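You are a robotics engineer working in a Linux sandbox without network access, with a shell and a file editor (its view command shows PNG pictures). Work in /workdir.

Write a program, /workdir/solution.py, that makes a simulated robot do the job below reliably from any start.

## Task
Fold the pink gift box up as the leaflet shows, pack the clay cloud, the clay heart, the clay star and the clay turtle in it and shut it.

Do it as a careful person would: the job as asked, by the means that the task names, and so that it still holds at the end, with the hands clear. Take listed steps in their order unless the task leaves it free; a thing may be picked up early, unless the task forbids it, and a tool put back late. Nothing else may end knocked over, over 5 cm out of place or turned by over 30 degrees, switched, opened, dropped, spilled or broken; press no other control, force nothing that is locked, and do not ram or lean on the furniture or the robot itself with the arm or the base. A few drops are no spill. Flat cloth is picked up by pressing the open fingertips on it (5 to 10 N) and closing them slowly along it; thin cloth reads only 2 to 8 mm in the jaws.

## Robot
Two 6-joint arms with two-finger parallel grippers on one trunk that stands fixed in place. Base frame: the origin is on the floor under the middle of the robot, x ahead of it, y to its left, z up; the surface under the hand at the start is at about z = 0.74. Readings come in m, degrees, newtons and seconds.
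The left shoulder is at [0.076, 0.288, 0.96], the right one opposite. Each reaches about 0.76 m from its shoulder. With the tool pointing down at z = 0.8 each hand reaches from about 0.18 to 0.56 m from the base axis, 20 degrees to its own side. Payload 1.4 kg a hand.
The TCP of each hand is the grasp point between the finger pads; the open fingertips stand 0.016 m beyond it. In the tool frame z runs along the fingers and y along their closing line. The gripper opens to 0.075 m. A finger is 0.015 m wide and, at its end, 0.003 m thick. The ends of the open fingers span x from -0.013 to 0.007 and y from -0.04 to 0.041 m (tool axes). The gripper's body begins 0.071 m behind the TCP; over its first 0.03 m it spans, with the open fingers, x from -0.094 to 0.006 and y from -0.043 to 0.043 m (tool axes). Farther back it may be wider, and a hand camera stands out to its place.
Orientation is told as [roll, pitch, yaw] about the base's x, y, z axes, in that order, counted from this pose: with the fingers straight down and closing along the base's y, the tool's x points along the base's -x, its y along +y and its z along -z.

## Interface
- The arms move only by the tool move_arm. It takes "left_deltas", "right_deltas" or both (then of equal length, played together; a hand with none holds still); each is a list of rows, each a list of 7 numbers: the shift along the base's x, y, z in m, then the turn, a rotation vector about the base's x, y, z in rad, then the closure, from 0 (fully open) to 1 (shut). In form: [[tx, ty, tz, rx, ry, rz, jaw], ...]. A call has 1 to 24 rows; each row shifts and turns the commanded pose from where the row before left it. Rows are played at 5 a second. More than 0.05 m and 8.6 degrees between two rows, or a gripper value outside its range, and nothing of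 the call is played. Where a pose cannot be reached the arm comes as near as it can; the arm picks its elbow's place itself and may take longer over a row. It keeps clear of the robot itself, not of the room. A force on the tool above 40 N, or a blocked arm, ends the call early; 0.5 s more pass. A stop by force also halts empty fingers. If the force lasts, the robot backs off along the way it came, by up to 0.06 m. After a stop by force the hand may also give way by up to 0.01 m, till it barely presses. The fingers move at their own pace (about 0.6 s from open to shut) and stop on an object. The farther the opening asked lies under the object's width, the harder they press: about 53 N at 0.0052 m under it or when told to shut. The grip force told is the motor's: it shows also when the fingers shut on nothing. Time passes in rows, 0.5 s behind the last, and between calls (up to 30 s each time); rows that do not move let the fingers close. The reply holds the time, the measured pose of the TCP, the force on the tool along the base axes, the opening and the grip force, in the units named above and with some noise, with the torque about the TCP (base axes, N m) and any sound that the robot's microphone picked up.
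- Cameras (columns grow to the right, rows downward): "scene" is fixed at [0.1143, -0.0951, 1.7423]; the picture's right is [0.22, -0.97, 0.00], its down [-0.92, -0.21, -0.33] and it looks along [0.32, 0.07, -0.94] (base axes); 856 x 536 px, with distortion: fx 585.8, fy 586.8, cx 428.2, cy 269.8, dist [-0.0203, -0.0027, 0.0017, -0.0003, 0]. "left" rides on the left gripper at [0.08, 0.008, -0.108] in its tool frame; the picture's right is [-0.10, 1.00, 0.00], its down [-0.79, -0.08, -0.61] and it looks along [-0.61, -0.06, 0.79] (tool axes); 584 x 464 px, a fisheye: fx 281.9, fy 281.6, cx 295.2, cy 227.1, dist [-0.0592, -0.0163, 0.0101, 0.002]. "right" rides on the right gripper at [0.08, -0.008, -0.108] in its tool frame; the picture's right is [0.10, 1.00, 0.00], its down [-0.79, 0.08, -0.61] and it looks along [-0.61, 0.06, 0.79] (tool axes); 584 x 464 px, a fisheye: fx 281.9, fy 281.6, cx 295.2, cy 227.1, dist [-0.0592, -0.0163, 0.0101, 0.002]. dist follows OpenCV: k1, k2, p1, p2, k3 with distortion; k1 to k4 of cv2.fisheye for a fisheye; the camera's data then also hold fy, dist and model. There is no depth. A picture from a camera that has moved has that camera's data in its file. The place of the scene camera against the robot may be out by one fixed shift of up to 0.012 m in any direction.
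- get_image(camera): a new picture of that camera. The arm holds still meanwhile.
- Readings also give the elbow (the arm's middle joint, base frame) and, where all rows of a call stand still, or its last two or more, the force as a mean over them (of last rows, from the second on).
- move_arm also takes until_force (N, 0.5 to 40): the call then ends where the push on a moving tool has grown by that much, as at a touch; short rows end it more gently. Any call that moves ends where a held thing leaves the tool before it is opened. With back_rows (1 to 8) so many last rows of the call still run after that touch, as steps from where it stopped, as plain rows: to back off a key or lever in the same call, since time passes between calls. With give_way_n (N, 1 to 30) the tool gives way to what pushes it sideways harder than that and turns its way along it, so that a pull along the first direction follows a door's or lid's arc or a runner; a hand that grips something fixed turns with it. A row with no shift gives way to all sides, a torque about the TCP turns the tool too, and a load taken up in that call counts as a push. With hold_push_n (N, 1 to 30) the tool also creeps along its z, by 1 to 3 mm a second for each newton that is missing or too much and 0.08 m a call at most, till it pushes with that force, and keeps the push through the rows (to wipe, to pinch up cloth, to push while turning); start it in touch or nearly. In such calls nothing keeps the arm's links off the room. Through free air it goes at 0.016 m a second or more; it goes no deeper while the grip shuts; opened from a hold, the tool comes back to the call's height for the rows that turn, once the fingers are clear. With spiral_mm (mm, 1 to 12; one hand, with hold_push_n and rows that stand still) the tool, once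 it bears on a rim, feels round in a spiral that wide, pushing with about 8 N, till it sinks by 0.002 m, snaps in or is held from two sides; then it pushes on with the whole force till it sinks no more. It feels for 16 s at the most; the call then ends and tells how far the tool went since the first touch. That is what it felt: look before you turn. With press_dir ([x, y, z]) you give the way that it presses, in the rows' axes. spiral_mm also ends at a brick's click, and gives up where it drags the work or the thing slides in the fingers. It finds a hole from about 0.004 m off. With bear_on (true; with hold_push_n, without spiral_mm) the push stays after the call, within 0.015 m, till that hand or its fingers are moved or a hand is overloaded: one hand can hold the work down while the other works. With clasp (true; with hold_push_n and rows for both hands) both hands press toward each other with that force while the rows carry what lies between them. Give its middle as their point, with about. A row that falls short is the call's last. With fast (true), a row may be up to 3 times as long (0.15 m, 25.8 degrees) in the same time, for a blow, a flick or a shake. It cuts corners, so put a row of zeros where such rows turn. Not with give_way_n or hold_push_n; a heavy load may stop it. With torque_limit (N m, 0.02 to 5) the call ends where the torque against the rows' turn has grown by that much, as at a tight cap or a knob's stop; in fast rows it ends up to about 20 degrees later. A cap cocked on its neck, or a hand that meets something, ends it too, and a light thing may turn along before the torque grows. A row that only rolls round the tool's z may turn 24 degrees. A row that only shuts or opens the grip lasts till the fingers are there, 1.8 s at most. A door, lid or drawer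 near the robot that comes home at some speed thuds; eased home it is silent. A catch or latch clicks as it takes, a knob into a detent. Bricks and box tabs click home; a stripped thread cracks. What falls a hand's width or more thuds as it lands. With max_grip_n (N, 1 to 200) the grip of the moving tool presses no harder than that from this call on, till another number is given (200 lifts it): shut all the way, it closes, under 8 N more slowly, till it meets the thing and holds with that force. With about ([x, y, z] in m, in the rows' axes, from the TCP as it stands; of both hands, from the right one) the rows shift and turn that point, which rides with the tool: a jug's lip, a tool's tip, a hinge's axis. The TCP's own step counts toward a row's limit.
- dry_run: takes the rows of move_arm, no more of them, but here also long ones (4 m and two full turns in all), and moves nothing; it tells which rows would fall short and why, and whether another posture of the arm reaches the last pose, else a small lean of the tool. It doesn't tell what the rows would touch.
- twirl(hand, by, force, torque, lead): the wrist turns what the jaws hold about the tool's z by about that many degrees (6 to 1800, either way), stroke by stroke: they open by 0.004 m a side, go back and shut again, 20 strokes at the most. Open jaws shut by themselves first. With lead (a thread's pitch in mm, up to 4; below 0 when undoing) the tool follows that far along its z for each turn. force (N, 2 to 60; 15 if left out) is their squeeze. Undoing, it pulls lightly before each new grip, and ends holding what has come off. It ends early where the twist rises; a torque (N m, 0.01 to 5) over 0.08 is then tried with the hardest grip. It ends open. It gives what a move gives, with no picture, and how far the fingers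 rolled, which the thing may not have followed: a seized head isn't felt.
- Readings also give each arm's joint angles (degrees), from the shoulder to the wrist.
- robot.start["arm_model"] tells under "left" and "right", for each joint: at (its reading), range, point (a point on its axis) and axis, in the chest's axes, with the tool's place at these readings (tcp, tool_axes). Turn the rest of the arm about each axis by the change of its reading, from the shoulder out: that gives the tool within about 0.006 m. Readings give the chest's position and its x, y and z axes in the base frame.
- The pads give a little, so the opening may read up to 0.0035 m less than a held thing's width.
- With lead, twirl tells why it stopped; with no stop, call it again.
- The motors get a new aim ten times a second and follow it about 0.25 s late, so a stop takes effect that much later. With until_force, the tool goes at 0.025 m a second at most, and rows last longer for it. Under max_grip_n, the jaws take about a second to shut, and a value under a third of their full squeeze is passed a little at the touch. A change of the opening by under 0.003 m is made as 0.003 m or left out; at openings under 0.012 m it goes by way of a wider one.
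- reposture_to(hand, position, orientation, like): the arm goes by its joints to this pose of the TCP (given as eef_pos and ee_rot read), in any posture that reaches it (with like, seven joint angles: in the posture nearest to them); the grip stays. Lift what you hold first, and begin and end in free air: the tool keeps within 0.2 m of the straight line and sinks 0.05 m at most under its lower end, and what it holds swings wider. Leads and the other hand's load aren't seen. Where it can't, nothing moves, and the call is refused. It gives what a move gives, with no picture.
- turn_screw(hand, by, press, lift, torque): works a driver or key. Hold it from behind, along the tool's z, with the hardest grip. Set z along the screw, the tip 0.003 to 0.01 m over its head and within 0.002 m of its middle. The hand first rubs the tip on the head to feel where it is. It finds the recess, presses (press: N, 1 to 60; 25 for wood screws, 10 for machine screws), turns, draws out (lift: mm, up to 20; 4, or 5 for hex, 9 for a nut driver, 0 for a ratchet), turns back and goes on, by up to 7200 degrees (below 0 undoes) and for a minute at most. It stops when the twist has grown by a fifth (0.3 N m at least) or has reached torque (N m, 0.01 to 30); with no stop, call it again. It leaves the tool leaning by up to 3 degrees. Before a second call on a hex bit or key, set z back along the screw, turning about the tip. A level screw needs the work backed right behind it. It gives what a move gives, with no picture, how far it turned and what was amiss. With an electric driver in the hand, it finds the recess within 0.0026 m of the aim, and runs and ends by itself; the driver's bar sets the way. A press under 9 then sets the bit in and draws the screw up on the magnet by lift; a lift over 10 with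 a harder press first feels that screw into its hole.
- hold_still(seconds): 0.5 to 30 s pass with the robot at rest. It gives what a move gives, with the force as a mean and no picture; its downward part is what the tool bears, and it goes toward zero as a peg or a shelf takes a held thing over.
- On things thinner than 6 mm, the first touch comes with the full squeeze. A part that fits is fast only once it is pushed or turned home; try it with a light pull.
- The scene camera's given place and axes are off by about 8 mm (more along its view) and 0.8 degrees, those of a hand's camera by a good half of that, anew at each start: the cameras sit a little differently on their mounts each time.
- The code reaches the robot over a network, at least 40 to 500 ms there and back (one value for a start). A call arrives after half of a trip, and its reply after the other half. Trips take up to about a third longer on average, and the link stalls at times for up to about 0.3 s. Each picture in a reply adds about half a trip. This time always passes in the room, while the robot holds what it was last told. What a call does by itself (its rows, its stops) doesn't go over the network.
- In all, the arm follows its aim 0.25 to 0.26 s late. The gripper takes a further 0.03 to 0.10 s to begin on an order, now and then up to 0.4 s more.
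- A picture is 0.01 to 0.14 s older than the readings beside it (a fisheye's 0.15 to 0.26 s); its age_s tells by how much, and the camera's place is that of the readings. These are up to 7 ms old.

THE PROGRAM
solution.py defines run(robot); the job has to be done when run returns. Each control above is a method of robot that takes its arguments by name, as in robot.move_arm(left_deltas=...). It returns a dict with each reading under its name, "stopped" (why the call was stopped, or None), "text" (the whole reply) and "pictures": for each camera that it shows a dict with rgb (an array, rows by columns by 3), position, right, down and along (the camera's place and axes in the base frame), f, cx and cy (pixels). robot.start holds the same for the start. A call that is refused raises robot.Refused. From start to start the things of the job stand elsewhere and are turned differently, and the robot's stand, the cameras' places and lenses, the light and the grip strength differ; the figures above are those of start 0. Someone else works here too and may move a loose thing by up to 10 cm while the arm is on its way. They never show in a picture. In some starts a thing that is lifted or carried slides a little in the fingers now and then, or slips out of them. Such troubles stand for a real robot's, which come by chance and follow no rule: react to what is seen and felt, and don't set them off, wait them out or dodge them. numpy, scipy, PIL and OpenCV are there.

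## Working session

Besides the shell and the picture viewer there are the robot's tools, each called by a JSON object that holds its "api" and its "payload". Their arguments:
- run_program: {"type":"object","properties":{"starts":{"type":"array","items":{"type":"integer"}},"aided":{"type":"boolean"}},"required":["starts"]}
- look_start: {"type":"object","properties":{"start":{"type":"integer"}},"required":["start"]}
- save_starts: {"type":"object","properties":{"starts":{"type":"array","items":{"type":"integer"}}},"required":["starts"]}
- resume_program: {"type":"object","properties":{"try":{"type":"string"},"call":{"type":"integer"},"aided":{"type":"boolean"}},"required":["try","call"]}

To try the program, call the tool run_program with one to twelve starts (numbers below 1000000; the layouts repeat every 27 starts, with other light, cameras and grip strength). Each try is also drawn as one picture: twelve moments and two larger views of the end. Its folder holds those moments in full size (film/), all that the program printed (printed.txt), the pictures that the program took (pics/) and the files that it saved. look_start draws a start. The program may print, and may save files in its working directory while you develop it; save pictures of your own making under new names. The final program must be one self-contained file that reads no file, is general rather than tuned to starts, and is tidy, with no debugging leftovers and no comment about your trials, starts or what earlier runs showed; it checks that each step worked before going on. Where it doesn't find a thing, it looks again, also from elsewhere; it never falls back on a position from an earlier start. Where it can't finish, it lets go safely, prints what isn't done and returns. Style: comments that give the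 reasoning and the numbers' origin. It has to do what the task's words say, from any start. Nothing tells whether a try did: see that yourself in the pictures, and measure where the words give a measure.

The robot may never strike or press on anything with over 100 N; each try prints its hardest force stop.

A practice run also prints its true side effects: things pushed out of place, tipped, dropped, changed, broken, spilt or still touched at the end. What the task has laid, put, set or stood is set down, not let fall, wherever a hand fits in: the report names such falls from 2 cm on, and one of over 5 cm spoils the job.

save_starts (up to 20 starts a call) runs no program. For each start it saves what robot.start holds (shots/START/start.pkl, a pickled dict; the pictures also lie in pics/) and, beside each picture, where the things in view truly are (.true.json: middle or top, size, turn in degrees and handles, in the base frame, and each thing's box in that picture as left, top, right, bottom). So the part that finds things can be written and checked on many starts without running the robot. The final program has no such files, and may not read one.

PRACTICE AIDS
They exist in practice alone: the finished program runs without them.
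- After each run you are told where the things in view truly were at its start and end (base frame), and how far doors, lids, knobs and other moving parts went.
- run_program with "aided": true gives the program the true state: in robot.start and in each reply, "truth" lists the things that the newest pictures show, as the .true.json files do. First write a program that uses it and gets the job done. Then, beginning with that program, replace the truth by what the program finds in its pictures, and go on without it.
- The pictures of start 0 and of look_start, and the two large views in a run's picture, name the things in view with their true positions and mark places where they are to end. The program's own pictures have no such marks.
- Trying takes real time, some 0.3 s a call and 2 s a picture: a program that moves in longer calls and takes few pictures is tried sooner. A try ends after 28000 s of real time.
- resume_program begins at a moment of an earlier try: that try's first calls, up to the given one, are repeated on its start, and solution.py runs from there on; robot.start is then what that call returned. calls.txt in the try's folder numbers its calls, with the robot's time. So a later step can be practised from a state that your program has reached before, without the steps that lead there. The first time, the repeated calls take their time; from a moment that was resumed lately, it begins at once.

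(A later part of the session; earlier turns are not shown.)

```bash
cd /workdir; cat src/e_work.py
```

```text
# ---------------------------------------------------------------------------
# Choosing how and where to do a piece of work, and bringing the card there
# ---------------------------------------------------------------------------
HOVER = 0.045  # a hand comes in from this far behind its grip
SIDES = ("left side", "right side")
AROUND = 0.045  # opening of jaws that go round a panel


def places_around(frame):
    """A grid of places (x, y, heading) where both hands reach the box's floor, and the index of this frame in it."""
    axes = []
    for here, low, high in zip(frame[:2, 3], (0.29, -0.17), (0.55, 0.13)):
        axes.append(here + 0.02 * np.arange(min(0, np.ceil((low - here) / 0.02)), max(0, (high - here) // 0.02) + 1))
    axes.append(flat_place(frame)[2] + np.arange(-150, 151, 10))
    index = tuple(np.abs(axis - here).argmin() for axis, here in zip(axes, flat_place(frame)))
    return np.stack(np.meshgrid(*axes, indexing="ij"), -1), index


def flood(free, start):
    """How many steps lead from the start to each free node of a grid."""
    steps = np.full(free.shape, np.inf)
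    steps[start] = 0
    while True:
        farther = np.where(free, np.minimum(steps, ndimage.minimum_filter(steps, 3, mode="nearest") + 1), steps)
        if (farther == steps).all():
            return steps
        steps = farther


def pinch(name, along, out, slant, flip):
    """A grip on a panel, in the axes of the flat blank, so far along its crease and out from it.

    The hand comes from the panel's free end, slanted toward the crease's y; flip tells on which side its camera is.
    """
    sin, cos = sincos(slant)
    x, z = flip * np.array([-sin, cos, 0]), -np.array([cos, sin, 0])
    return PANELS[name].axes @ pose(np.column_stack([x, np.cross(z, x), z]), [out, along, 0]) @ shift(-TIP)


def upright(tip, yaw, lean=0.0, toward=None):
    """Fingers down at a point; they lean to the camera's side, or toward a given heading."""
    toward = yaw + 180 if toward is None else toward
    tilt = about(UP, toward) @ about(LEFT, lean) @ about(UP, yaw - toward)
    return pose(tilt @ TOOL_DOWN, tip) @ shift(-TIP)


def parking(arm):
    """Out of the card's and the other hand's way."""
    return upright([0.25, 0.32 * arm.side, 0.95], 10 * arm.side, 5)


class Way:
    """One way for one hand to take part in a piece of work: its poses, in the axes of the card's place."""

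    def __init__(self, arm, tools, shapes, opening=0.003, touches=(), cost=0.0, **details):
        self.arm, self.shapes, self.touches, self.cost = arm, shapes, touches, cost
        self.tools = np.broadcast_to(tools, (len(shapes), 4, 4))
        self.openings = np.broadcast_to(opening, len(shapes))
        self.wall = None
        self.loads = []  # aims with the forces that the hand will use, where these are large
        self.__dict__.update(details)


Plan = collections.namedtuple("Plan", "score way helper frame node slides")


class Worker(Sight):
    """Margins are shares of what is ample: 1 is all that one could wish, 0 is touch or the end of reach."""

    def __init__(self, robot):
        super().__init__(robot)
        self.locked = False  # whether the inner wall's tabs have clicked into the floor
        self.chance = np.random.default_rng(0)
        self.fickle = 0.0  # how much chance there is in a choice; more after a failure

    def figure_balls(self, but=None):
        return np.array([(*figure.place, figure.radius) for name, figure in self.figures.items()
                         if name != but and name not in self.taken]).reshape(-1, 4)

    def margin(self, arm, tools):
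        """Of reach, and of room toward stand, leaflet, wall and table."""
        margin = np.atleast_1d(arm.spare(tools) / 15)
        good = margin > 0
        places, radii = apply(np.reshape(tools, margin.shape + (4, 4))[good], BULK[:, :3]), BULK[:, 3]
        margin[good] = np.min([margin[good], (from_stand(places) - radii).min(-1) / 0.025,
                               (self.from_room(places) - radii).min(-1) / 0.04,
                               (places[..., 2] - radii - TABLE)[:, :-1].min(-1) / 0.015], 0)
        return np.minimum(margin, 1)

    def card_margin(self, shapes, frames):
        """How clear the card, in these shapes, is of leaflet, figures and stand in each of these places."""
        rims = np.vstack([shape.rims() for shape in shapes])
        outline = rims[cv2.convexHull(rims[:, :2].astype("float32"), returnPoints=False)[:, 0]]
        outline = np.linspace(outline, np.roll(outline, 1, 0), 4, endpoint=False).reshape(-1, 3)
        points = apply(frames, outline)
        margin = np.minimum(self.from_room(points).min(-1), points[..., 0].min(-1) - 0.1) / 0.02
        if rims[:, 2].max() > 0.12:
            margin = np.minimum(margin, apply(frames, rims[rims[:, 2] > 0.12])[..., 0].min(-1) / 0.02 - STAND[0] / 0.02)
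        for *place, radius in self.figure_balls():
            local = apply(inverse(frames), np.array(place))
            margin = np.minimum(margin, (cdist(local[:, :2], rims[:, :2]).min(1) - radius) / 0.02)
        return np.minimum(margin, 1)

    def own_margin(self, way):
        """Of the hand toward the card. Fingertips have to come near it, so they count as thinner."""
        margin = 1.0
        for tool, shape, opening in zip(way.tools, way.shapes, way.openings):
            hand = hand_balls(opening)
            hand[:, 3] -= np.interp(hand[:, 2], [-0.045, -0.015], [0, 0.009])
            margin = min(margin, shape.clearance(moved(hand, tool), way.touches) / 0.012)
        return margin

    def margins(self, way, frames):
        margin = np.full(len(frames), self.own_margin(way))
        for tool in np.unique(way.tools, axis=0):
            good = margin > 0
            if good.any():
                margin[good] = np.minimum(margin[good], self.margin(way.arm, frames[good] @ tool))
        return margin

    def joint_margin(self, ways, shapes, frame):
        """Of whole arms toward each other, the card and the figures."""
        margin = 1
        for number, shape in enumerate(shapes):
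            # A way with one pose keeps it; one with fewer poses than there are shapes has left by then.
            arms = [way.arm.balls(way.arm.solve(frame @ way.tools[number % len(way.tools)])[0],
                                  hand_balls(way.openings[number % len(way.tools)]))
                    for way in ways if not 1 < len(way.tools) <= number]
            for balls in arms:
                # Fingers are meant to come near the card; their roots may lie against it.
                stout = moved(balls[balls[:, 3] > 0.0095], inverse(frame))
                stout[:, 3] -= 0.009 * (stout[:, 3] < 0.013)
                margin = min(margin, shape.clearance(stout) / 0.012, apart(balls, self.figure_balls()) / 0.01)
            if len(arms) == 2:
                margin = min(margin, (apart(*arms) - 0.01) / 0.04)
        for way, aim in [(way, aim.within(frame)) for way in ways for aim in way.loads if margin > 0]:
            # An arm counts as blocked when it is 0.115 m from the pose asked for, as it may be under a load.
            yielded = gap(aim.tool, way.arm.chain.forward(way.arm.bearing(aim) + way.arm.offsets)[0])
            margin = min(margin, (0.11 - norm(yielded[:3])) / 0.03)
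        if all(way.loads for way in ways) and margin > 0:
            # The robot keeps the poses that are asked for apart, and under a load these lie far beyond the true ones.
            for aims in itertools.product(ways[0].loads, ways[1].loads[:1]):
                arms = [way.arm.balls(way.arm.bearing(aim.within(frame)) + way.arm.offsets, hand_balls(way.openings[0]))
                        for way, aim in zip(ways, aims)]
                margin = min(margin, apart(*arms) / 0.08)
        return margin

    def robot_allows(self, ways, frame):
        """The robot keeps its arms farther apart than their shapes need, and goes by the poses asked for; ask it."""
        aims = [way.loads or [Aim(tool) for tool in way.tools] for way in ways]
        count = len(aims[0]) if ways[1].loads or len(aims[1]) == 1 else min(map(len, aims))
        rows = {}
        for way, some in zip(ways, aims):
            arm = way.arm
            tools = [arm.command] + [arm.chain.forward(arm.bearing(aim.within(frame)))[0]
                                     for aim in [Aim(way.tools[0])] + [some[n if len(some) >= count else 0] for n in range(count)]]
            rows[arm.name + "_deltas"] = [[*map(float, gap(a, b)), 0.5] for a, b in zip(tools, tools[1:])]
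        try:
            text = self.robot.dry_run(**rows)["text"]
        except self.robot.Refused:
            return True
        return "other arm" not in text or "(row 1:" in text

    def slides(self, grips):
        """For each of these grips that can be had now: in how many steps it slides the card to each place."""
        shape, (places, here) = self.shape(), places_around(self.card.frame)
        frames = place_at(*np.moveaxis(places, -1, 0))
        room = self.card_margin([shape], frames.reshape(-1, 4, 4)).reshape(places.shape[:3])
        roomy = room >= min(0.3, room[here] - 0.1)
        found = []
        for way in grips:
            tools = [way.tools[0], backed(way.tools[0], HOVER)]
            taking = Way(way.arm, tools, [shape] * 2, 0.036, way.touches)
            if way.cost == 0 or min(self.margins(taking, frames[here][None])[0],
                                    self.joint_margin([taking], taking.shapes, frames[here])) > 0.2:
                reach = np.full(room.shape, -np.inf)
                reach[roomy] = self.margin(way.arm, frames[roomy] @ way.tools[0])
                found.append((way, flood(reach >= min(0.3, reach[here] - 0.1), here), reach))
        return found

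    def choose(self, ways, helps=(), slides=()):
        """The best of these ways, the best help by the other hand, and the best place that the card can be slid to."""
        places, here = places_around(self.card.frame)
        steps = np.min([flood(np.zeros(places.shape[:3], bool), here)] + [slide[1] for slide in slides], 0)
        nodes = np.argwhere(steps < np.inf)
        frames = place_at(*places[tuple(nodes.T)].T)
        room = self.card_margin([s for way in ways[:1] + ways[-1:] for s in way.shapes], frames) if slides else np.ones(1)
        nodes, frames, room = nodes[room > 0], frames[room > 0], room[room > 0]
        # Sliding the card far costs time and is a risk; so is a new grip.
        away = norm(nodes - here)
        toll = 0.018 * away + 0.04 * (away > 0) + self.fickle * self.chance.random(len(nodes))

        def rated(candidates):
            found = [(way, np.minimum(room, self.margins(way, frames))) for way in candidates]
            return [(way, margin, way.cost + self.fickle * self.chance.random())
                    for way, margin in found if margin.max(initial=0) > 0]

        options = []
        helpers = rated(helps) if helps else [(None, room, 0)]
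        for (way, first, cost), (helper, second, more) in itertools.product(rated(ways), helpers):
            if helper is None or helper.arm is not way.arm:
                margin = np.minimum(first, second)
                best = np.argmax(np.where(margin > 0, margin - toll, -9))
                if margin[best] > 0:
                    options.append((margin[best], toll[best] + cost + more, way, helper, best))
        checked = []
        for margin, cost, way, helper, best in sorted(options, key=lambda option: option[1] - option[0])[:1200]:
            if sum(plan.score >= margin - cost for plan in checked) >= 12:
                break
            margin = min(margin, self.joint_margin([way, helper] if helper else [way], way.shapes, frames[best]))
            if margin > 0:
                checked.append(Plan(margin - cost, way, helper, frames[best], tuple(nodes[best]), slides))
        for plan in sorted(checked, key=lambda plan: -plan.score)[:40]:
            if plan.helper is None or self.robot_allows([plan.way, plan.helper], plan.frame):
                return plan
        raise Trouble("no way to reach it")

    @staticmethod
    def best_of(planner, choices):
        plans = []
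        for choice in choices:
            with contextlib.suppress(Trouble):
                plans.append(planner(choice))
        if not plans:
            raise Trouble("no way to reach it")
        return max(plans, key=lambda plan: plan.score)

    def shape(self):
        """The card as it is, in the axes of its place."""
        return Card(np.eye(4), self.card.angles)

    def wall_grips(self, walls, shapes=None, arms=None):
        """Ways to hold the card by a standing wall; the present one is the cheapest."""
        shapes = shapes or [self.shape()]
        grips = []
        for arm, wall, along, slant, flip in itertools.product(
                arms or self.arms, walls, (-0.025, 0.025), (-42, -28, -12, 12, 28, 42), (1, -1)):
            if flip * slant > -20:
                grips.append((arm, wall, pinch(wall, along, 0.026, slant, flip), 0.15))
        if self.holder and self.holder.wall in walls and self.holder.arm in (arms or self.arms):
            grips.append((self.holder.arm, self.holder.wall, self.holder.grip, 0))
        return [Way(arm, [shape.frames[wall] @ grip for shape in shapes], shapes, 0.009 if wall == "front" else 0.003,
                    [wall] + ["rim", "inner", "left front ear", "right front ear"] * (wall == "front"),
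                    cost, wall=wall, grip=grip) for arm, wall, grip, cost in grips]

    def any_slides(self):
        walls = ["front"] * self.locked + [name for name in SIDES if self.card.angles[name] > 45]
        return self.slides(self.wall_grips(walls))

    def travel(self, arm, tool, opening=None, load=(), card=None):
        """Through free air, by the joints, to a pose in the base frame; load is what the hand holds, as balls."""
        end, spare = arm.solve(tool)
        if spare < 0:
            raise Trouble(f"the {arm.name} hand cannot reach that far")
        if opening is not None:
            arm.wanted_opening = opening
        hand = np.vstack([hand_balls(arm.wanted_opening), *load])
        other, figures, card = self.other(arm).balls(), self.figure_balls(), card or self.card

        def clearance(joints):
            balls = arm.balls(joints, hand)
            places, radii = balls[:, :3], balls[:, 3]
            stand = np.where(places[:, 2] - radii < 1.0, from_stand(places), 1)  # the upper arm rises from it
            fixed = np.min([places[:, 2] - TABLE, stand, self.from_room(places) - 0.005], 0) - radii
            return min(fixed.min(), apart(balls, figures),
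                       apart(balls, other) - 0.03, card.clearance(balls) if card else 1)

        if clearance(end) < -0.025:
            raise Trouble(f"there is no room for the {arm.name} hand")
        path, arm.trim = [arm.goal + arm.offsets], np.zeros(6)
        for joints in route(arm, end, clearance)[1:]:
            count = 1 + int(np.abs((joints - path[-1]) / [0.08, 0.08, 0.09, 0.11, 0.11, 0.13]).max())
            path += list(np.linspace(path[-1], joints, count + 1)[1:])
        self.move({arm: [Aim(tool) for tool in arm.chain.forward(np.array(path[1:]))[0]]}, step=0.045, rest=1)
        arm.rebase()

    def park(self, *arms):
        for arm in arms:
            if norm(gap(arm.aim.tool, parking(arm))[:3]) > 0.03:
                self.travel(arm, parking(arm))

    def on_card(self, aim):
        return (aim if isinstance(aim, Aim) else Aim(aim)).within(self.card.frame)

    def hover(self, arm, tool, opening):
        """Goes to a pose in the card's axes and looks; follows the card if it proves to be elsewhere."""
        for _ in range(3):
            self.travel(arm, self.card.frame @ tool, opening)
            self.look(arm)
            if norm(gap(arm.tool, self.card.frame @ tool)[:3]) < 0.02:
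                return
        raise Trouble("the card is not where it was seen")

    def clamp(self, arm, aim=None):
        """Shuts the jaws on card. Empty they read 0, on one ply 2.3 mm."""
        arm.wanted_opening = 0
        self.move({arm: aim or arm.aim}, step=0.004, rest=4, max_grip_n=50)
        self.check_grip(arm)

    @staticmethod
    def check_grip(arm):
        if not 0.001 < arm.opening < 0.013:
            raise Trouble(f"the {arm.name} hand has no hold of the card")

    def open_and_leave(self, arm):
        self.move({arm: Aim(arm.aim.tool, opening=arm.wanted_opening)})
        self.jaws(arm, np.clip(arm.opening + 0.014, 0.03, OPEN))
        tools = [backed(arm.aim.tool, distance) for distance in (0.015, 0.03, HOVER)]
        self.move({arm: [Aim(tool) for tool in tools if arm.spare(tool) > 0] or arm.aim}, step=0.015)

    def let_go(self):
        if self.holder:
            arm, self.holder = self.holder.arm, None
            self.open_and_leave(arm)
            self.believe(self.card)

    def take(self, way):
        if not (self.holder and self.holder.arm is way.arm and np.array_equal(self.holder.grip, way.grip)):
            self.let_go()
            self.park(self.other(way.arm))
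            self.hover(way.arm, backed(self.shape().frames[way.wall] @ way.grip, HOVER), 0.036)
            self.move({way.arm: Aim(self.card.frames[way.wall] @ way.grip)})
            self.settle(way.arm, 0.003)
            self.clamp(way.arm)
            self.holder = way

    def bring(self, plan):
        """Slides the card to the plan's place by a wall, if it is not there; then the helper takes its wall."""
        places, here = places_around(self.card.frame)
        if plan.node != here:
            def toll(slide):
                way, steps, reach = slide
                keeps = plan.helper and plan.helper.wall == way.wall and plan.helper.arm is way.arm \
                    and np.array_equal(plan.helper.grip, way.grip)
                return 0.02 * steps[plan.node] + way.cost - 0.15 * bool(keeps) - 0.5 * min(reach[here], reach[plan.node])

            way, steps, _ = min((slide for slide in plan.slides if slide[1][plan.node] < np.inf), key=toll)
            path = [plan.node]
            while steps[path[0]] > 0:
                # Back through the flood, as near to the straight line as it allows.
                count, node = steps[path[0]], np.array(path[0])
                before = [other for other in np.argwhere(steps == count - 1) if np.abs(other - node).max() == 1]
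                path.insert(0, tuple(min(before, key=lambda other: norm(
                    other - here - (plan.node - np.array(here)) * (count - 1) / steps[plan.node]))))
            self.take(way)
            self.park(self.other(way.arm))
            held = inverse(self.card.frame) @ way.arm.aim.tool
            self.move({way.arm: [Aim(place_at(*places[node]) @ held) for node in path[1:]]}, step=0.02, rest=1)
            self.believe(self.card.at(plan.frame), 0.008)
            self.check_grip(way.arm)
        if plan.helper and plan.helper.wall:
            self.take(plan.helper)

    def presses(self, spots, shapes, newtons):
        """Ways to hold the card down with shut fingertips."""
        flat = [name for name in NAMES if all(shape.frames[name][2, 2] > 0.99 for shape in shapes)]
        leans = [(0, 0)] + list(itertools.product((12, 24), range(0, 360, 45)))
        tools = [(upright([*spot, 0.005], yaw, lean, toward), lean)
                 for spot, yaw, (lean, toward) in itertools.product(spots, range(0, 360, 45), leans)]
        return [Way(arm, tool, shapes, 0, flat, lean / 300, loads=[Aim(tool, -newtons * UP)])
                for arm in self.arms for tool, lean in tools]

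    def press(self, way):
        self.hover(way.arm, backed(way.tools[0], 0.025), 0)
        self.move({way.arm: [self.on_card(way.tools[0]), self.on_card(way.loads[-1])]}, step=0.007)

    def lift_off(self, arm):
        self.move({arm: [Aim(arm.aim.tool), Aim(backed(arm.aim.tool, 0.025))]})
```

```bash
cd /workdir; cat src/g_job.py; cat dev/x_log.py; cat dev/build.sh
```

```text
# ---------------------------------------------------------------------------
# The figures, and the job as a whole
# ---------------------------------------------------------------------------
FIGURES = ("cloud", "heart", "star", "turtle")
YAWS = np.arange(0, 360, 15)
LOAD = [(0, 0, 0.004, 0.015)]  # a figure between the fingers, as a ball
# How far a hand may lean to get at a far figure, and how far short of its middle it may take it.
REACHES = [(lean, 0) for lean in (0, 12, 24, 33, 41, 48, 55)] + [(48, 0.006), (55, 0.006), (55, 0.012)]
FIGURE_GRIP = 12
WALLS = np.array([0.07, 0.072])  # half the room inside the box


def grasps(places, yaws, lean):
    """Poses that have the middle of the pads at a figure's flanks, and the fingers' lowest corner on the table."""
    sin, cos = sincos(yaws)
    behind = np.interp(lean, [0, 54], [0.011, -0.002]) * np.column_stack([cos, sin, 0 * sin])
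    # From 50 degrees on the camera would lie lower than the fingertips.
    corners = (places - behind) * [1, 1, 0] + (TABLE + np.interp(lean, [49, 55], [0, 0.007])) * UP
    return upright(corners, yaws, lean) @ shift([-0.006, 0, 0])


def raised(tool, height):
    """A hand that leans far is near the end of its reach, so it also draws back as it rises."""
    level = tool[..., :3, 2] * [1, 1, 0]
    return shift(height * (UP - level * np.interp(norm(level), [0.45, 0.7], [0, 0.7])[..., None])) @ tool


class Packer(Folder):
    def best_pose(self, arm, name, tools, opening, costs):
        """Of these poses at the table, the best one, and its score."""
        margins = np.min([self.margin(arm, raised(tools, height)) for height in (0.01, 0.07)]
                         + [(arm.spare(tools) + 2) / 15], 0)
        hand, figures, best = hand_balls(opening), self.figure_balls(name), (-np.inf, None)
        other = self.other(arm)
        parked = other.balls(other.solve(parking(other))[0])
        for index in np.argsort(np.where(margins > 0, costs - margins, np.inf))[:200]:
            if margins[index] <= 0 or margins[index] - costs[index] <= best[0]:
                break
            balls = arm.balls(arm.solve(tools[index])[0], hand)
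            margin = min(margins[index], apart(balls, figures) / 0.008 + 0.5, apart(balls, parked) / 0.04 - 1.5,
                         (self.from_room(balls[:, :3]) - balls[:, 3]).min() / 0.02,
                         self.card.clearance(balls[balls[:, 2] - balls[:, 3] > TABLE + 0.012]) / 0.009)
            if margin > 0 and margin - costs[index] > best[0]:
                best = margin - costs[index], tools[index]
        return best

    def plan_carry(self, name, spots, costs, arms):
        """A hand, a grasp, and where it sets the figure down; it leans alike both times, so the figure lands flat."""
        figure, plans = self.figures[name], []
        awkward = np.array([figure.awkwardness(yaw) for yaw in YAWS])
        places, yaws = np.repeat(spots, len(YAWS[::2]), 0), np.tile(YAWS[::2], len(spots))
        for arm, (lean, short) in itertools.product(arms, REACHES):
            turns = np.abs((YAWS - np.degrees(np.arctan2(*-arm.tool[1::-1, 0])) + 180) % 360 - 180) / 900
            tools = grasps(figure.place - short * unit(figure.place - arm.chain.foot - figure.place[2] * UP), YAWS, lean)
            first, grasp = self.best_pose(arm, name, tools, 0.07,
                                          awkward + turns + self.fickle * self.chance.random(len(YAWS)))
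            if grasp is not None:
                second, down = self.best_pose(arm, name, grasps(places, yaws, lean), 0.048,
                                              np.repeat(costs, len(YAWS[::2])))
                if down is not None:
                    plans.append((first + second - lean / 50 - short / 0.01, arm, grasp, down))
        if not plans:
            raise Trouble(f"no way to carry the {name}")
        return max(plans, key=lambda plan: plan[0])[1:]

    def carry(self, name, targets):
        """Takes a figure to the best of the spots that targets() gives with their costs."""
        def over(tool):
            """The camera is to see the figure from above, also when the hand leans."""
            return raised(tool, np.interp(tool[2, 2], [-1, -0.6], [0.05, 0.095]))

        arm, grasp, down = self.plan_carry(name, *targets(), self.arms)
        self.park(self.other(arm))
        for _ in range(4):
            self.travel(arm, over(grasp), 0.07)
            self.figures[name].spread = 0.05
            if name not in self.look(arm, strict=False):
                raise Trouble(f"the {name} is not where it was seen")
            arm, grasp, down = self.plan_carry(name, *targets(), [arm])
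            if norm(gap(over(grasp), arm.tool) * [1, 1, 1, 0.03, 0.03, 0.03]) < 0.03:
                break
        self.move({arm: Aim(raised(grasp, 0.022))}, rest=1)
        self.settle(arm, 0.002)
        self.touch_down(arm, grasp)
        self.taken.add(name)
        try:
            self.jaws(arm, 0, max_grip_n=FIGURE_GRIP)
            self.wait(0.7)
            self.check_figure(arm, name)
            self.move({arm: Aim(raised(grasp, 0.03))})
            self.check_figure(arm, name)
            inside = self.in_box(down[:3, 3])
            self.travel(arm, raised(down, 0.07 if inside else 0.03), load=LOAD)
            self.check_figure(arm, name)
            self.settle(arm, 0.003)
            self.touch_down(arm, shift(CARD * inside * UP) @ down)
            self.jaws(arm, min(OPEN, arm.opening + 0.014))
        finally:
            self.taken.discard(name)
            self.figures[name].place[:2], self.figures[name].spread = apply(arm.tool, TIP)[:2], 0.05
        self.move({arm: [Aim(raised(down, 0.025)), Aim(over(down))]})
        self.look(arm, strict=False)

    def touch_down(self, arm, tool):
        """The figures are domes, and are held only at their very foot; so the fingertips feel for the table."""
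        self.move({arm: [Aim(raised(tool, 0.008)), Aim(tool), Aim(tool, -3 * UP)]}, step=0.008, rest=2)
        self.move({arm: Aim(shift(min(0, arm.tool[2, 3] - tool[2, 3]) * UP) @ tool)})

    @staticmethod
    def check_figure(arm, name):
        if not 0.012 < arm.opening < 0.06:
            raise Trouble(f"the {name} is not in the {arm.name} hand")

    def in_box(self, place):
        return self.locked and (np.abs(apply(inverse(self.card.frame), place)[:2]) < WALLS).all()

    def put_aside(self, name):
        """The card needs the whole middle of the table. A hand takes the figure as far to the left as it can."""
        def targets():
            spots = np.array(list(itertools.product(np.arange(0.24, 0.5, 0.025), np.arange(
                self.left_end, self.figures[name].place[1] + 0.03, -0.025), [TABLE + FIGURE_HEIGHT / 2]))).reshape(-1, 3)
            others = cdist(spots, self.figure_balls(name)[:, :3]).min(1, initial=1)
            card = np.array([self.card.clearance(np.array([[*spot, 0]])) for spot in spots])
            spots = spots[(others > 0.07) & (card > 0.045) & (self.from_room(spots) > 0.055)]
            if not len(spots):
                raise Trouble(f"no free place for the {name}")
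            # Short of the left end, any place will do from which the left hand can take it on.
            onward = 4 * np.maximum(0, norm((spots - self.left.chain.foot)[:, :2]) - 0.42)
            there = spots[:, 1] > self.aside + 0.02
            return spots, np.where(there, 3 * (self.left_end - spots[:, 1]), 0.65 + onward) + spots[:, 0]

        self.carry(name, targets)

    def pack(self, name):
        shape = self.shape()
        corners = np.array([(x, y, FIGURE_HEIGHT / 2) for x in (-0.028, 0.03) for y in (-0.031, 0.031)])
        if not any(self.in_box(figure.place) for figure in self.figures.values()):
            arm = self.arms[int(self.figures[name].place[1] < 0)]
            ways = [Way(arm, upright(np.array([[0, -0.03, 0.01], [0, 0.03, 0.01], [0, 0, 0.09]]), yaw, lean), [shape] * 3,
                        0.045, ["floor"]) for yaw in range(0, 360, 30) for lean in (0, 12)]
            self.bring(self.choose(ways, slides=self.any_slides()))
        self.let_go()

        def targets():
            spots = np.array([corner + [x, y, 0] for corner in corners for x in (-0.007, 0, 0.007) for y in (-0.007, 0, 0.007)])
            spots = apply(self.card.frame, spots)
            others = cdist(spots, self.figure_balls(name)[:, :3]).min(1, initial=1)
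            # The corners far from the hand are filled first, and well out, so that room is left for the rest.
            costs = 2 * (spots - self.card.frame[:3, 3]) @ unit(self.figures[name].place - self.card.frame[:3, 3]) \
                - 12 * norm((spots - self.card.frame[:3, 3])[:, :2]) + 40 * np.maximum(0, 0.055 - others)
            return spots[others > 0.04], costs[others > 0.04]

        self.carry(name, targets)


class Job(Packer):
    def __init__(self, robot):
        super().__init__(robot)
        self.left_end = None  # as far to the left as the table is known to go

    def views(self, arm):
        """Poses from which a hand sees the table from several sides, and then whatever stands at its back."""
        s = arm.side
        return [upright([0.4, 0.12 * s, 0.93], 0, 20), upright([0.38, 0.13 * s, 0.85], -65 * s, 20),
                upright([0.4, 0.08 * s, 0.86], 0, 35, 90 * s), upright([0.4, 0.05 * s, 0.86], -20 * s, 0),
                upright([0.42, 0.08 * s, 0.98], 12 * s, 52), upright([0.42, 0.3 * s, 0.98], -8 * s, 52)]

    def survey(self):
        """Finds blank, figures and leaflet. The blank's known cut also shows how the arms' readings err."""
        self.park(*self.arms)
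        pictures = [self.picture(None)]
        for arm in self.arms:
            for tool in self.views(arm):
                self.travel(arm, tool, OPEN)
                pictures.append(self.picture(arm))
            self.park(arm)
            self.mount_camera(arm, [picture for picture in pictures if picture.arm is arm])
        self.find_blank(pictures[:2] + pictures[7:] + pictures[2:7])
        for picture in pictures:
            self.spot_figures(picture)
        self.bounds(self.find_leaflet(pictures))

    def bounds(self, printed):
        """Room and table go at least as far to the left as the things on it, and the leaflet's print."""
        seen = [figure.place[1] + 0.06 for figure in self.figures.values()]
        room = max(*seen, *printed[:, 1], self.card.rims()[:, 1].max() + 0.03)
        self.wall, self.left_end = max(self.wall, room), min(0.41, room - 0.06)
        self.aside = min(0.27, self.left_end - 0.09)

    def look_round(self):
        """After trouble: the card from the scene's camera and from both hands, and the figures anew."""
        self.park(*self.arms)
        for figure in self.figures.values():
            figure.spread = 0.05
        self.look(None, strict=False, far=0.24, turned=177)
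        for arm in self.arms:
            for lean, yaw in ((25, -45), (10, -20), (20, 0)):
                place = np.clip(self.card.frame[:3, 3] + [-0.03, 0.09 * arm.side, 0.2], [0.3, -0.25, 0], [0.46, 0.2, 1])
                with contextlib.suppress(Trouble):
                    self.travel(arm, upright(place, yaw * arm.side, lean), OPEN)
                    self.look(arm, far=0.24, turned=177)
                    break
            self.park(arm)

    def withdraw(self):
        """Takes the load off both hands, lowers the card or a figure to what is under it, and lets everything go."""
        holder, self.holder = self.holder, None
        for arm in sorted(self.arms, key=lambda arm: bool(holder) and arm is holder.arm):
            with contextlib.suppress(Trouble):
                self.move({arm: Aim(arm.tool, opening=arm.wanted_opening)})
                if holder and arm is holder.arm:
                    self.move({arm: Aim(self.card.frames[holder.wall] @ holder.grip)})
                elif arm.wanted_opening == 0 and arm.opening > 0.016:
                    self.move({arm: Aim(shift((TABLE - apply(arm.tool, TIP)[2]) * UP) @ arm.tool)}, until_force=8)
            with contextlib.suppress(Trouble):
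                if apply(arm.tool, TIP)[2] < TABLE + 0.07 or self.card and self.card.clearance(arm.balls()) < 0.012:
                    self.open_and_leave(arm)
                arm.rebase()

    def next_step(self):
        """What the card and the figures call for next, in the leaflet's order: its name, the deed, and its creases."""
        if self.card is None:
            return "finding the things", self.survey, []
        angles = self.card.angles
        if not self.taken and len(self.figures) < len(FIGURES):
            return "finding the figures", self.look_round, []
        if max(angles.values()) < 10:
            for name in sorted(self.figures, key=lambda name: -self.figures[name].place[1]):
                if self.figures[name].place[1] < self.aside:
                    return f"putting the {name} aside", lambda: self.put_aside(name), []
        if not self.locked:
            low, high = sorted(SIDES, key=angles.get)
            if angles[high] < 45:
                return "raising the first side", self.first_side, SIDES
            if angles[low] < 68:
                name = low if angles[high] >= 68 else high
                return f"raising the {name}", lambda: self.side(name), SIDES
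            ears = [name for name in FOLDS if name.endswith("ear") and angles[name] < (77 if "back" in name else 66)]
            if ears:
                return f"folding {len(ears)} ears", lambda: self.ears(ears), ears
            if angles["front"] < 20:
                return "raising the front", self.raise_front, ["front"]
            return "rolling the front over", self.front, ["front", "rim", "inner"]
        if not self.taken:
            if angles["back"] < 30:
                return "raising the back", self.back, ["back"]
            for name, least, top in (("left wing", 72, 143), ("right wing", 72, 143), ("flap", 76, 152)):
                if angles[name] < least:
                    return f"bending the {name}", lambda: self.lid_flap(name, top), [name]
            for name in sorted(self.figures, key=lambda name: self.figures[name].place[1]):
                if not self.in_box(self.figures[name].place):
                    return f"packing the {name}", lambda: self.pack(name), []
            self.taken = set(FIGURES)
        if angles["back"] + angles["lid"] < 172:
            return "shutting the lid", self.shut, ["back", "lid"]
        return None

    def work(self):
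        """Does the job; gives the step that could not be done, if any."""
        tries = collections.Counter()
        while step := self.next_step():
            name, deed, creases = step
            if tries[name] == 5:
                return name
            self.fickle = 0.12 * tries[name]
            tries[name] += 1
            try:
                deed()
            except Trouble as trouble:
                print(f"Trouble in {name}: {trouble}")
                self.withdraw()
                if self.card:
                    self.believe(self.card, 0.02, creases, 30)
                    with contextlib.suppress(Trouble):
                        self.look_round()
        return None


def run(robot):
    job = Job(robot)
    undone = job.work()
    job.withdraw()
    with contextlib.suppress(Trouble):
        job.park(*job.arms)
    print(f"Not done: {undone}, and what follows it." if undone else "The box is folded, packed and shut.")


# ---- development logging ----
import pickle, builtins, os, traceback, time
np.set_printoptions(suppress=True,linewidth=200,precision=3)
GUARD=globals().get('GUARD',True); LOG=globals().get('LOG','log.txt'); STOP=globals().get('STOP',None); RESUME=globals().get('RESUME',None); SAVE=globals().get('SAVE','')
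def log(*a): builtins.print(*a,file=open(LOG,'a'))
def print(*a):
    log(*a)
    if LOG=='log.txt': builtins.print(' '.join(map(str,a))[:130])
TRUE_={'front wall':'front','wall top':'rim','inner wall':'inner','back wall':'back','lid flap':'flap','left lid wing':'left wing','right lid wing':'right wing'}
def short(k): return ''.join(w[0] for w in k.split()) if ' ' in k else k
def parse(T):
    out={'angles':{},'figs':{}}
    for t in T or ():
        n=t['name']
        if n=='pink gift box': out['place']=np.array([*t['centre'][:2],(t['yaw']+270)%360-180]); out['tilt']=t['tilt']
        elif n.startswith('clay'): out['figs'][n[5:]]=np.array(t['centre'])
        elif 'now' in t: out['angles'][TRUE_.get(n[14:],n[14:])]=t['now']
    return out
class Counted:
    def __init__(s,robot,n=0): s.r=robot; s.n=n; s.start=robot.start; s.Refused=robot.Refused; s.clock=0; s.truth=None; s.moves=[]; s.job=None
    def __getattr__(s,k):
        def f(**kw):
            s.n+=1; r=getattr(s.r,k)(**kw); s.clock=r.get('clock',s.clock)
            if k=='get_image': s.truth=r.get('truth'); s.pic={a:b for a,b in r['pictures'][kw['camera']].items() if a!='rgb' or SAVE}
            elif k!='dry_run':
                ex={a:b for a,b in r.items() if not a.startswith(('left_','right_','chest','left joints','right joints')) and a not in('text','clock','truth','pictures','stops so far') and not a.startswith(('stopped in','head pan','hardest press')) and b}
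                if ex: log('   !!',s.n,str(ex)[:300])
                fr=[f.name for f in traceback.extract_stack()[:-1] if f.name not in('play','move','work','run','<lambda>','f','<module>')][-3:]
                s.moves.append(dict(n=s.n,clock=s.clock,by=fr,r={a:b for a,b in r.items() if a.startswith(('left_','right_'))},card=s.job.card and (s.job.card.frame,s.job.card.angles),aim={a.name:(a.aim.tool,a.force,a.point,a.wanted_opening,a.offsets) for a in s.job.arms}))
            return r
        return f
LOOKS=[]
_picture=Sight.picture
def picture(s,arm,pic=None):
    p=_picture(s,arm,pic); r=s.robot; p.truth=parse(r.truth)
    p.entry=dict(n=r.n,cam=arm.name if arm else 'scene',pic=r.pic,truth=p.truth,arms={a.name:(a.joints,a.goal,a.offsets,a.mount,a.opening,a.wanted_opening) for a in s.arms}); LOOKS.append(p.entry); return p
Sight.picture=picture
def errors(s,T):
    d=flat_place(s.card.frame)-T.get('place',flat_place(s.card.frame)); d[2]=(d[2]+180)%360-180
    return d,{k:s.card.angles[k]-v for k,v in T['angles'].items()}
_fit=Sight.fit; FITS=[]
def fit(s,*a): FITS.append(_fit(s,*a)); return FITS[-1]
Sight.fit=fit
_study=Sight.study
def study(s,p,**k):
    p.entry['prior']=(s.state.copy(),s.covariance.copy()); p.entry['held']=bool(s.holder); FITS.clear(); t=time.time(); ok=_study(s,p,**k); T=p.truth; d,da=errors(s,T); p.entry['post']=s.state.copy(); f=max(FITS,key=lambda f:f.score)
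    log('   look',s.robot.n,p.entry['cam'][0],'ok' if ok else 'BAD','%d/%d'%(f.right,f.wrong),*(['x%d'%len(FITS)] if len(FITS)>1 else []),(d*[1e3,1e3,1]).round().astype(int),*(['tilt',T['tilt']] if T.get('tilt',0)>1 else []),' '.join('%s=%.0f%+.0f'%(short(k),T['angles'][k],v) for k,v in da.items() if abs(v)>3.5))
    if GUARD and 'place' in T and T['tilt']<4 and (not ok or norm(d[:2])>.016 or abs(d[2])>5 or max(map(abs,da.values()),default=0)>15):
        log('   GUARD'); s.state,s.covariance=p.entry['prior']; s.state,s.covariance=s.reset(PLACE,T['place']*[1,1,np.pi/180],[.004,.004,.015])
        for k,v in T['angles'].items(): s.state,s.covariance=s.reset([3+FOLDS.index(k)],np.radians(v),.02)
        f=_fit(s,p,s.state,s.covariance); log('   refit %d/%d'%(f.right,f.wrong))
        if f.wrong<.4*f.right: s.state,s.covariance=f.state,f.covariance
        s.card=s.card_of(s.state,True); ok=True
        for a in s.arms: a.offsets=s.state[ERRORS[a.name]][:12].reshape(2,6).sum(0)
    return ok
Sight.study=study
_choose=Worker.choose
def choose(s,*a,**k):
    t=time.time(); p=_choose(s,*a,**k); w,h=p.way,p.helper
    log('   plan',getattr(w,'name',''),w.arm.name,flat_place(p.frame).round(2),'score %.2f'%p.score,h and (h.wall,round(h.cost,2)),'%.1fs'%(time.time()-t)); return p
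Worker.choose=choose
_allows=Worker.robot_allows
def allows(s,*a):
    ok=_allows(s,*a)
    if not ok: log('   refused by dry run')
    return ok
Worker.robot_allows=allows
def peek(s,arm,tag):
    s.robot.get_image(camera=arm.name if arm else 'scene'); T=parse(s.robot.truth); LOOKS.append(dict(n=s.robot.n,cam=arm.name if arm else 'scene',pic=s.robot.pic,truth=T,arms={a.name:(a.joints,a.goal,a.offsets,a.mount,a.opening,a.wanted_opening) for a in s.arms}))
    d,da=errors(s,T); log('   peek',s.robot.n,tag,(d*[1e3,1e3,1]).round().astype(int),'tilt',T.get('tilt'),' '.join('%s=%.0f'%(short(k),v) for k,v in sorted(T['angles'].items()) if abs(v)>3))
if globals().get('PEEK'):
    def wrap(cls,name,when):
        f=getattr(cls,name)
        def g(s,*a,**k):
            if name=='wait':
                f(s,*a,**k)
                if a[0]>=DWELL: peek(s,s.holder and s.other(s.holder.arm) if 'crease' in [x.name for x in traceback.extract_stack()] else s.holder and s.holder.arm,'dwell')
                return
            peek(s,a[0],name); return f(s,*a,**k)
        setattr(cls,name,g)
    wrap(Worker,'clamp',0); wrap(Rig,'wait',1)
if globals().get('STEERPEEK'):
    _steer=Rig.steer
    def steer(s,arm,*a,**k):
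        f=_steer(s,arm,*a,**k); peek(s,arm,'steer'); return f
    Rig.steer=steer
    _leave=Worker.open_and_leave
    def leave(s,arm):
        if 'front' in [x.name for x in traceback.extract_stack()]: peek(s,arm,'leave')
        _leave(s,arm)
    Worker.open_and_leave=leave
_rebase=Arm.rebase
def rebase(s):
    miss=gap(s.chain.forward(s.goal)[0],s.reading)
    if norm(miss*[1,1,1,.2,.2,.2])>.008: log('   rebase',JOB.robot.n,s.name,(miss[:3]*1e3).round(),np.degrees(miss[3:]).round(1))
    _rebase(s)
Arm.rebase=rebase
_withdraw=Job.withdraw; TROUBLES=[]
def withdraw(s):
    e=sys.exc_info()
    if e[2]: TROUBLES.append(1); log('   at',s.robot.n,[(f.name,f.lineno) for f in traceback.extract_tb(e[2])[1:]])
    _withdraw(s)
Job.withdraw=withdraw
import sys
_next=Job.next_step
def dump(s): pickle.dump(dict(looks=LOOKS,moves=s.robot.moves),open(SAVE+'log.pkl','wb'))
def next_step(s):
    step=_next(s); r=s.robot; T=parse(r.truth)
    if s.card:
        log('  state',flat_place(s.card.frame).round(3),' '.join('%s=%.0f'%(short(k),a) for k,a in s.card.angles.items() if abs(a)>3))
        if step and ('aside' in step[0] or 'pack' in step[0] or 'first' in step[0]):
            for e in LOOKS: T['figs'].update(e['truth']['figs'])
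            log('  figs',' '.join('%s %s%s'%(k,(f.place[:2]*1e3).round().astype(int),((f.place-T['figs'].get(k,f.place))[:2]*1e3).round().astype(int)) for k,f in s.figures.items()))
        if len(LOOKS)==13 and not RESUME: log('  survey',(errors(s,LOOKS[0]['truth'])[0]*[1e3,1e3,1]).round(),'leaflet',s.leaflet and (np.array([s.leaflet[1][0],[s.leaflet[1][0,0],s.leaflet[1][1,1]]])@s.leaflet[0]).ravel().round(2),'left_end %.2f'%s.left_end,[np.degrees(a.offsets).round(1).tolist() for a in s.arms])
    log('STEP',r.n,'t=%.0f'%r.clock,step and step[0]); dump(s)
    s.robot=None; pickle.dump(s,open(SAVE+'job%d.pkl'%r.n,'wb')) if not SAVE else None; s.robot=r
    if STOP and step and STOP(s,r,step[0]): print('DEV STOP before',step[0]); raise SystemExit_
    return step
Job.next_step=next_step
class Loader(pickle.Unpickler):
    def find_class(s,m,n): return globals()[n] if n in('Job','Arm','Chain','Card','Figure','Way','Stance') else super().find_class(m,n)
def _reduce(s):
    return dict.fromkeys,([],),None
class Saver(pickle.Pickler):
    def persistent_id(s,o): return o.__name__ if isinstance(o,type) and o.__name__ in('Job','Arm','Chain','Card','Figure','Way','Stance') else None
Loader.persistent_load=lambda s,n: globals()[n]
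_dump=pickle.dump
class pickle_:
    load=staticmethod(lambda f: Loader(f).load()); dump=staticmethod(lambda o,f: Saver(f).dump(o))
pickle=pickle_
_init=Job.__init__
def init(s,robot):
    global RESUME
    if isinstance(RESUME,list):
        def dist(c):
            L=[m for m in pickle.load(open('/workdir/runs/%s/log.pkl'%c[0],'rb'))['moves'] if m['n']<=c[1]][-1]
            return abs(L['clock']-robot.start['clock'])/100+sum(norm(np.subtract(L['r'][k],robot.start[k])) for k in('left_eef_pos','right_eef_pos'))*10
        RESUME=min(RESUME,key=dist); log('resumed',RESUME)
    if RESUME:
        s.__dict__.update(pickle.load(open('/workdir/runs/%s/job%d.pkl'%RESUME,'rb')).__dict__); s.robot=Counted(robot,RESUME[1])
        s.fickle=0
        for a in s.arms: a.doubts=[1,1/2,1/3]
    else: _init(s,Counted(robot))
    s.robot.job=s; globals()['JOB']=s
Job.__init__=init
_run=run
class SystemExit_(Exception): pass
def run(robot):
    try: _run(robot)
    except SystemExit_: pass
    except Exception: print(traceback.format_exc()[-1200:])
    dump(JOB)
#!/bin/sh
# build.sh [python line with dev settings]   |   build.sh final
cd /workdir; cat src/[a-g]_*.py > solution.py
[ "$1" = final ] || { echo "$1" >> solution.py; cat dev/x_log.py >> solution.py; }
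python3 -m py_compile solution.py
```

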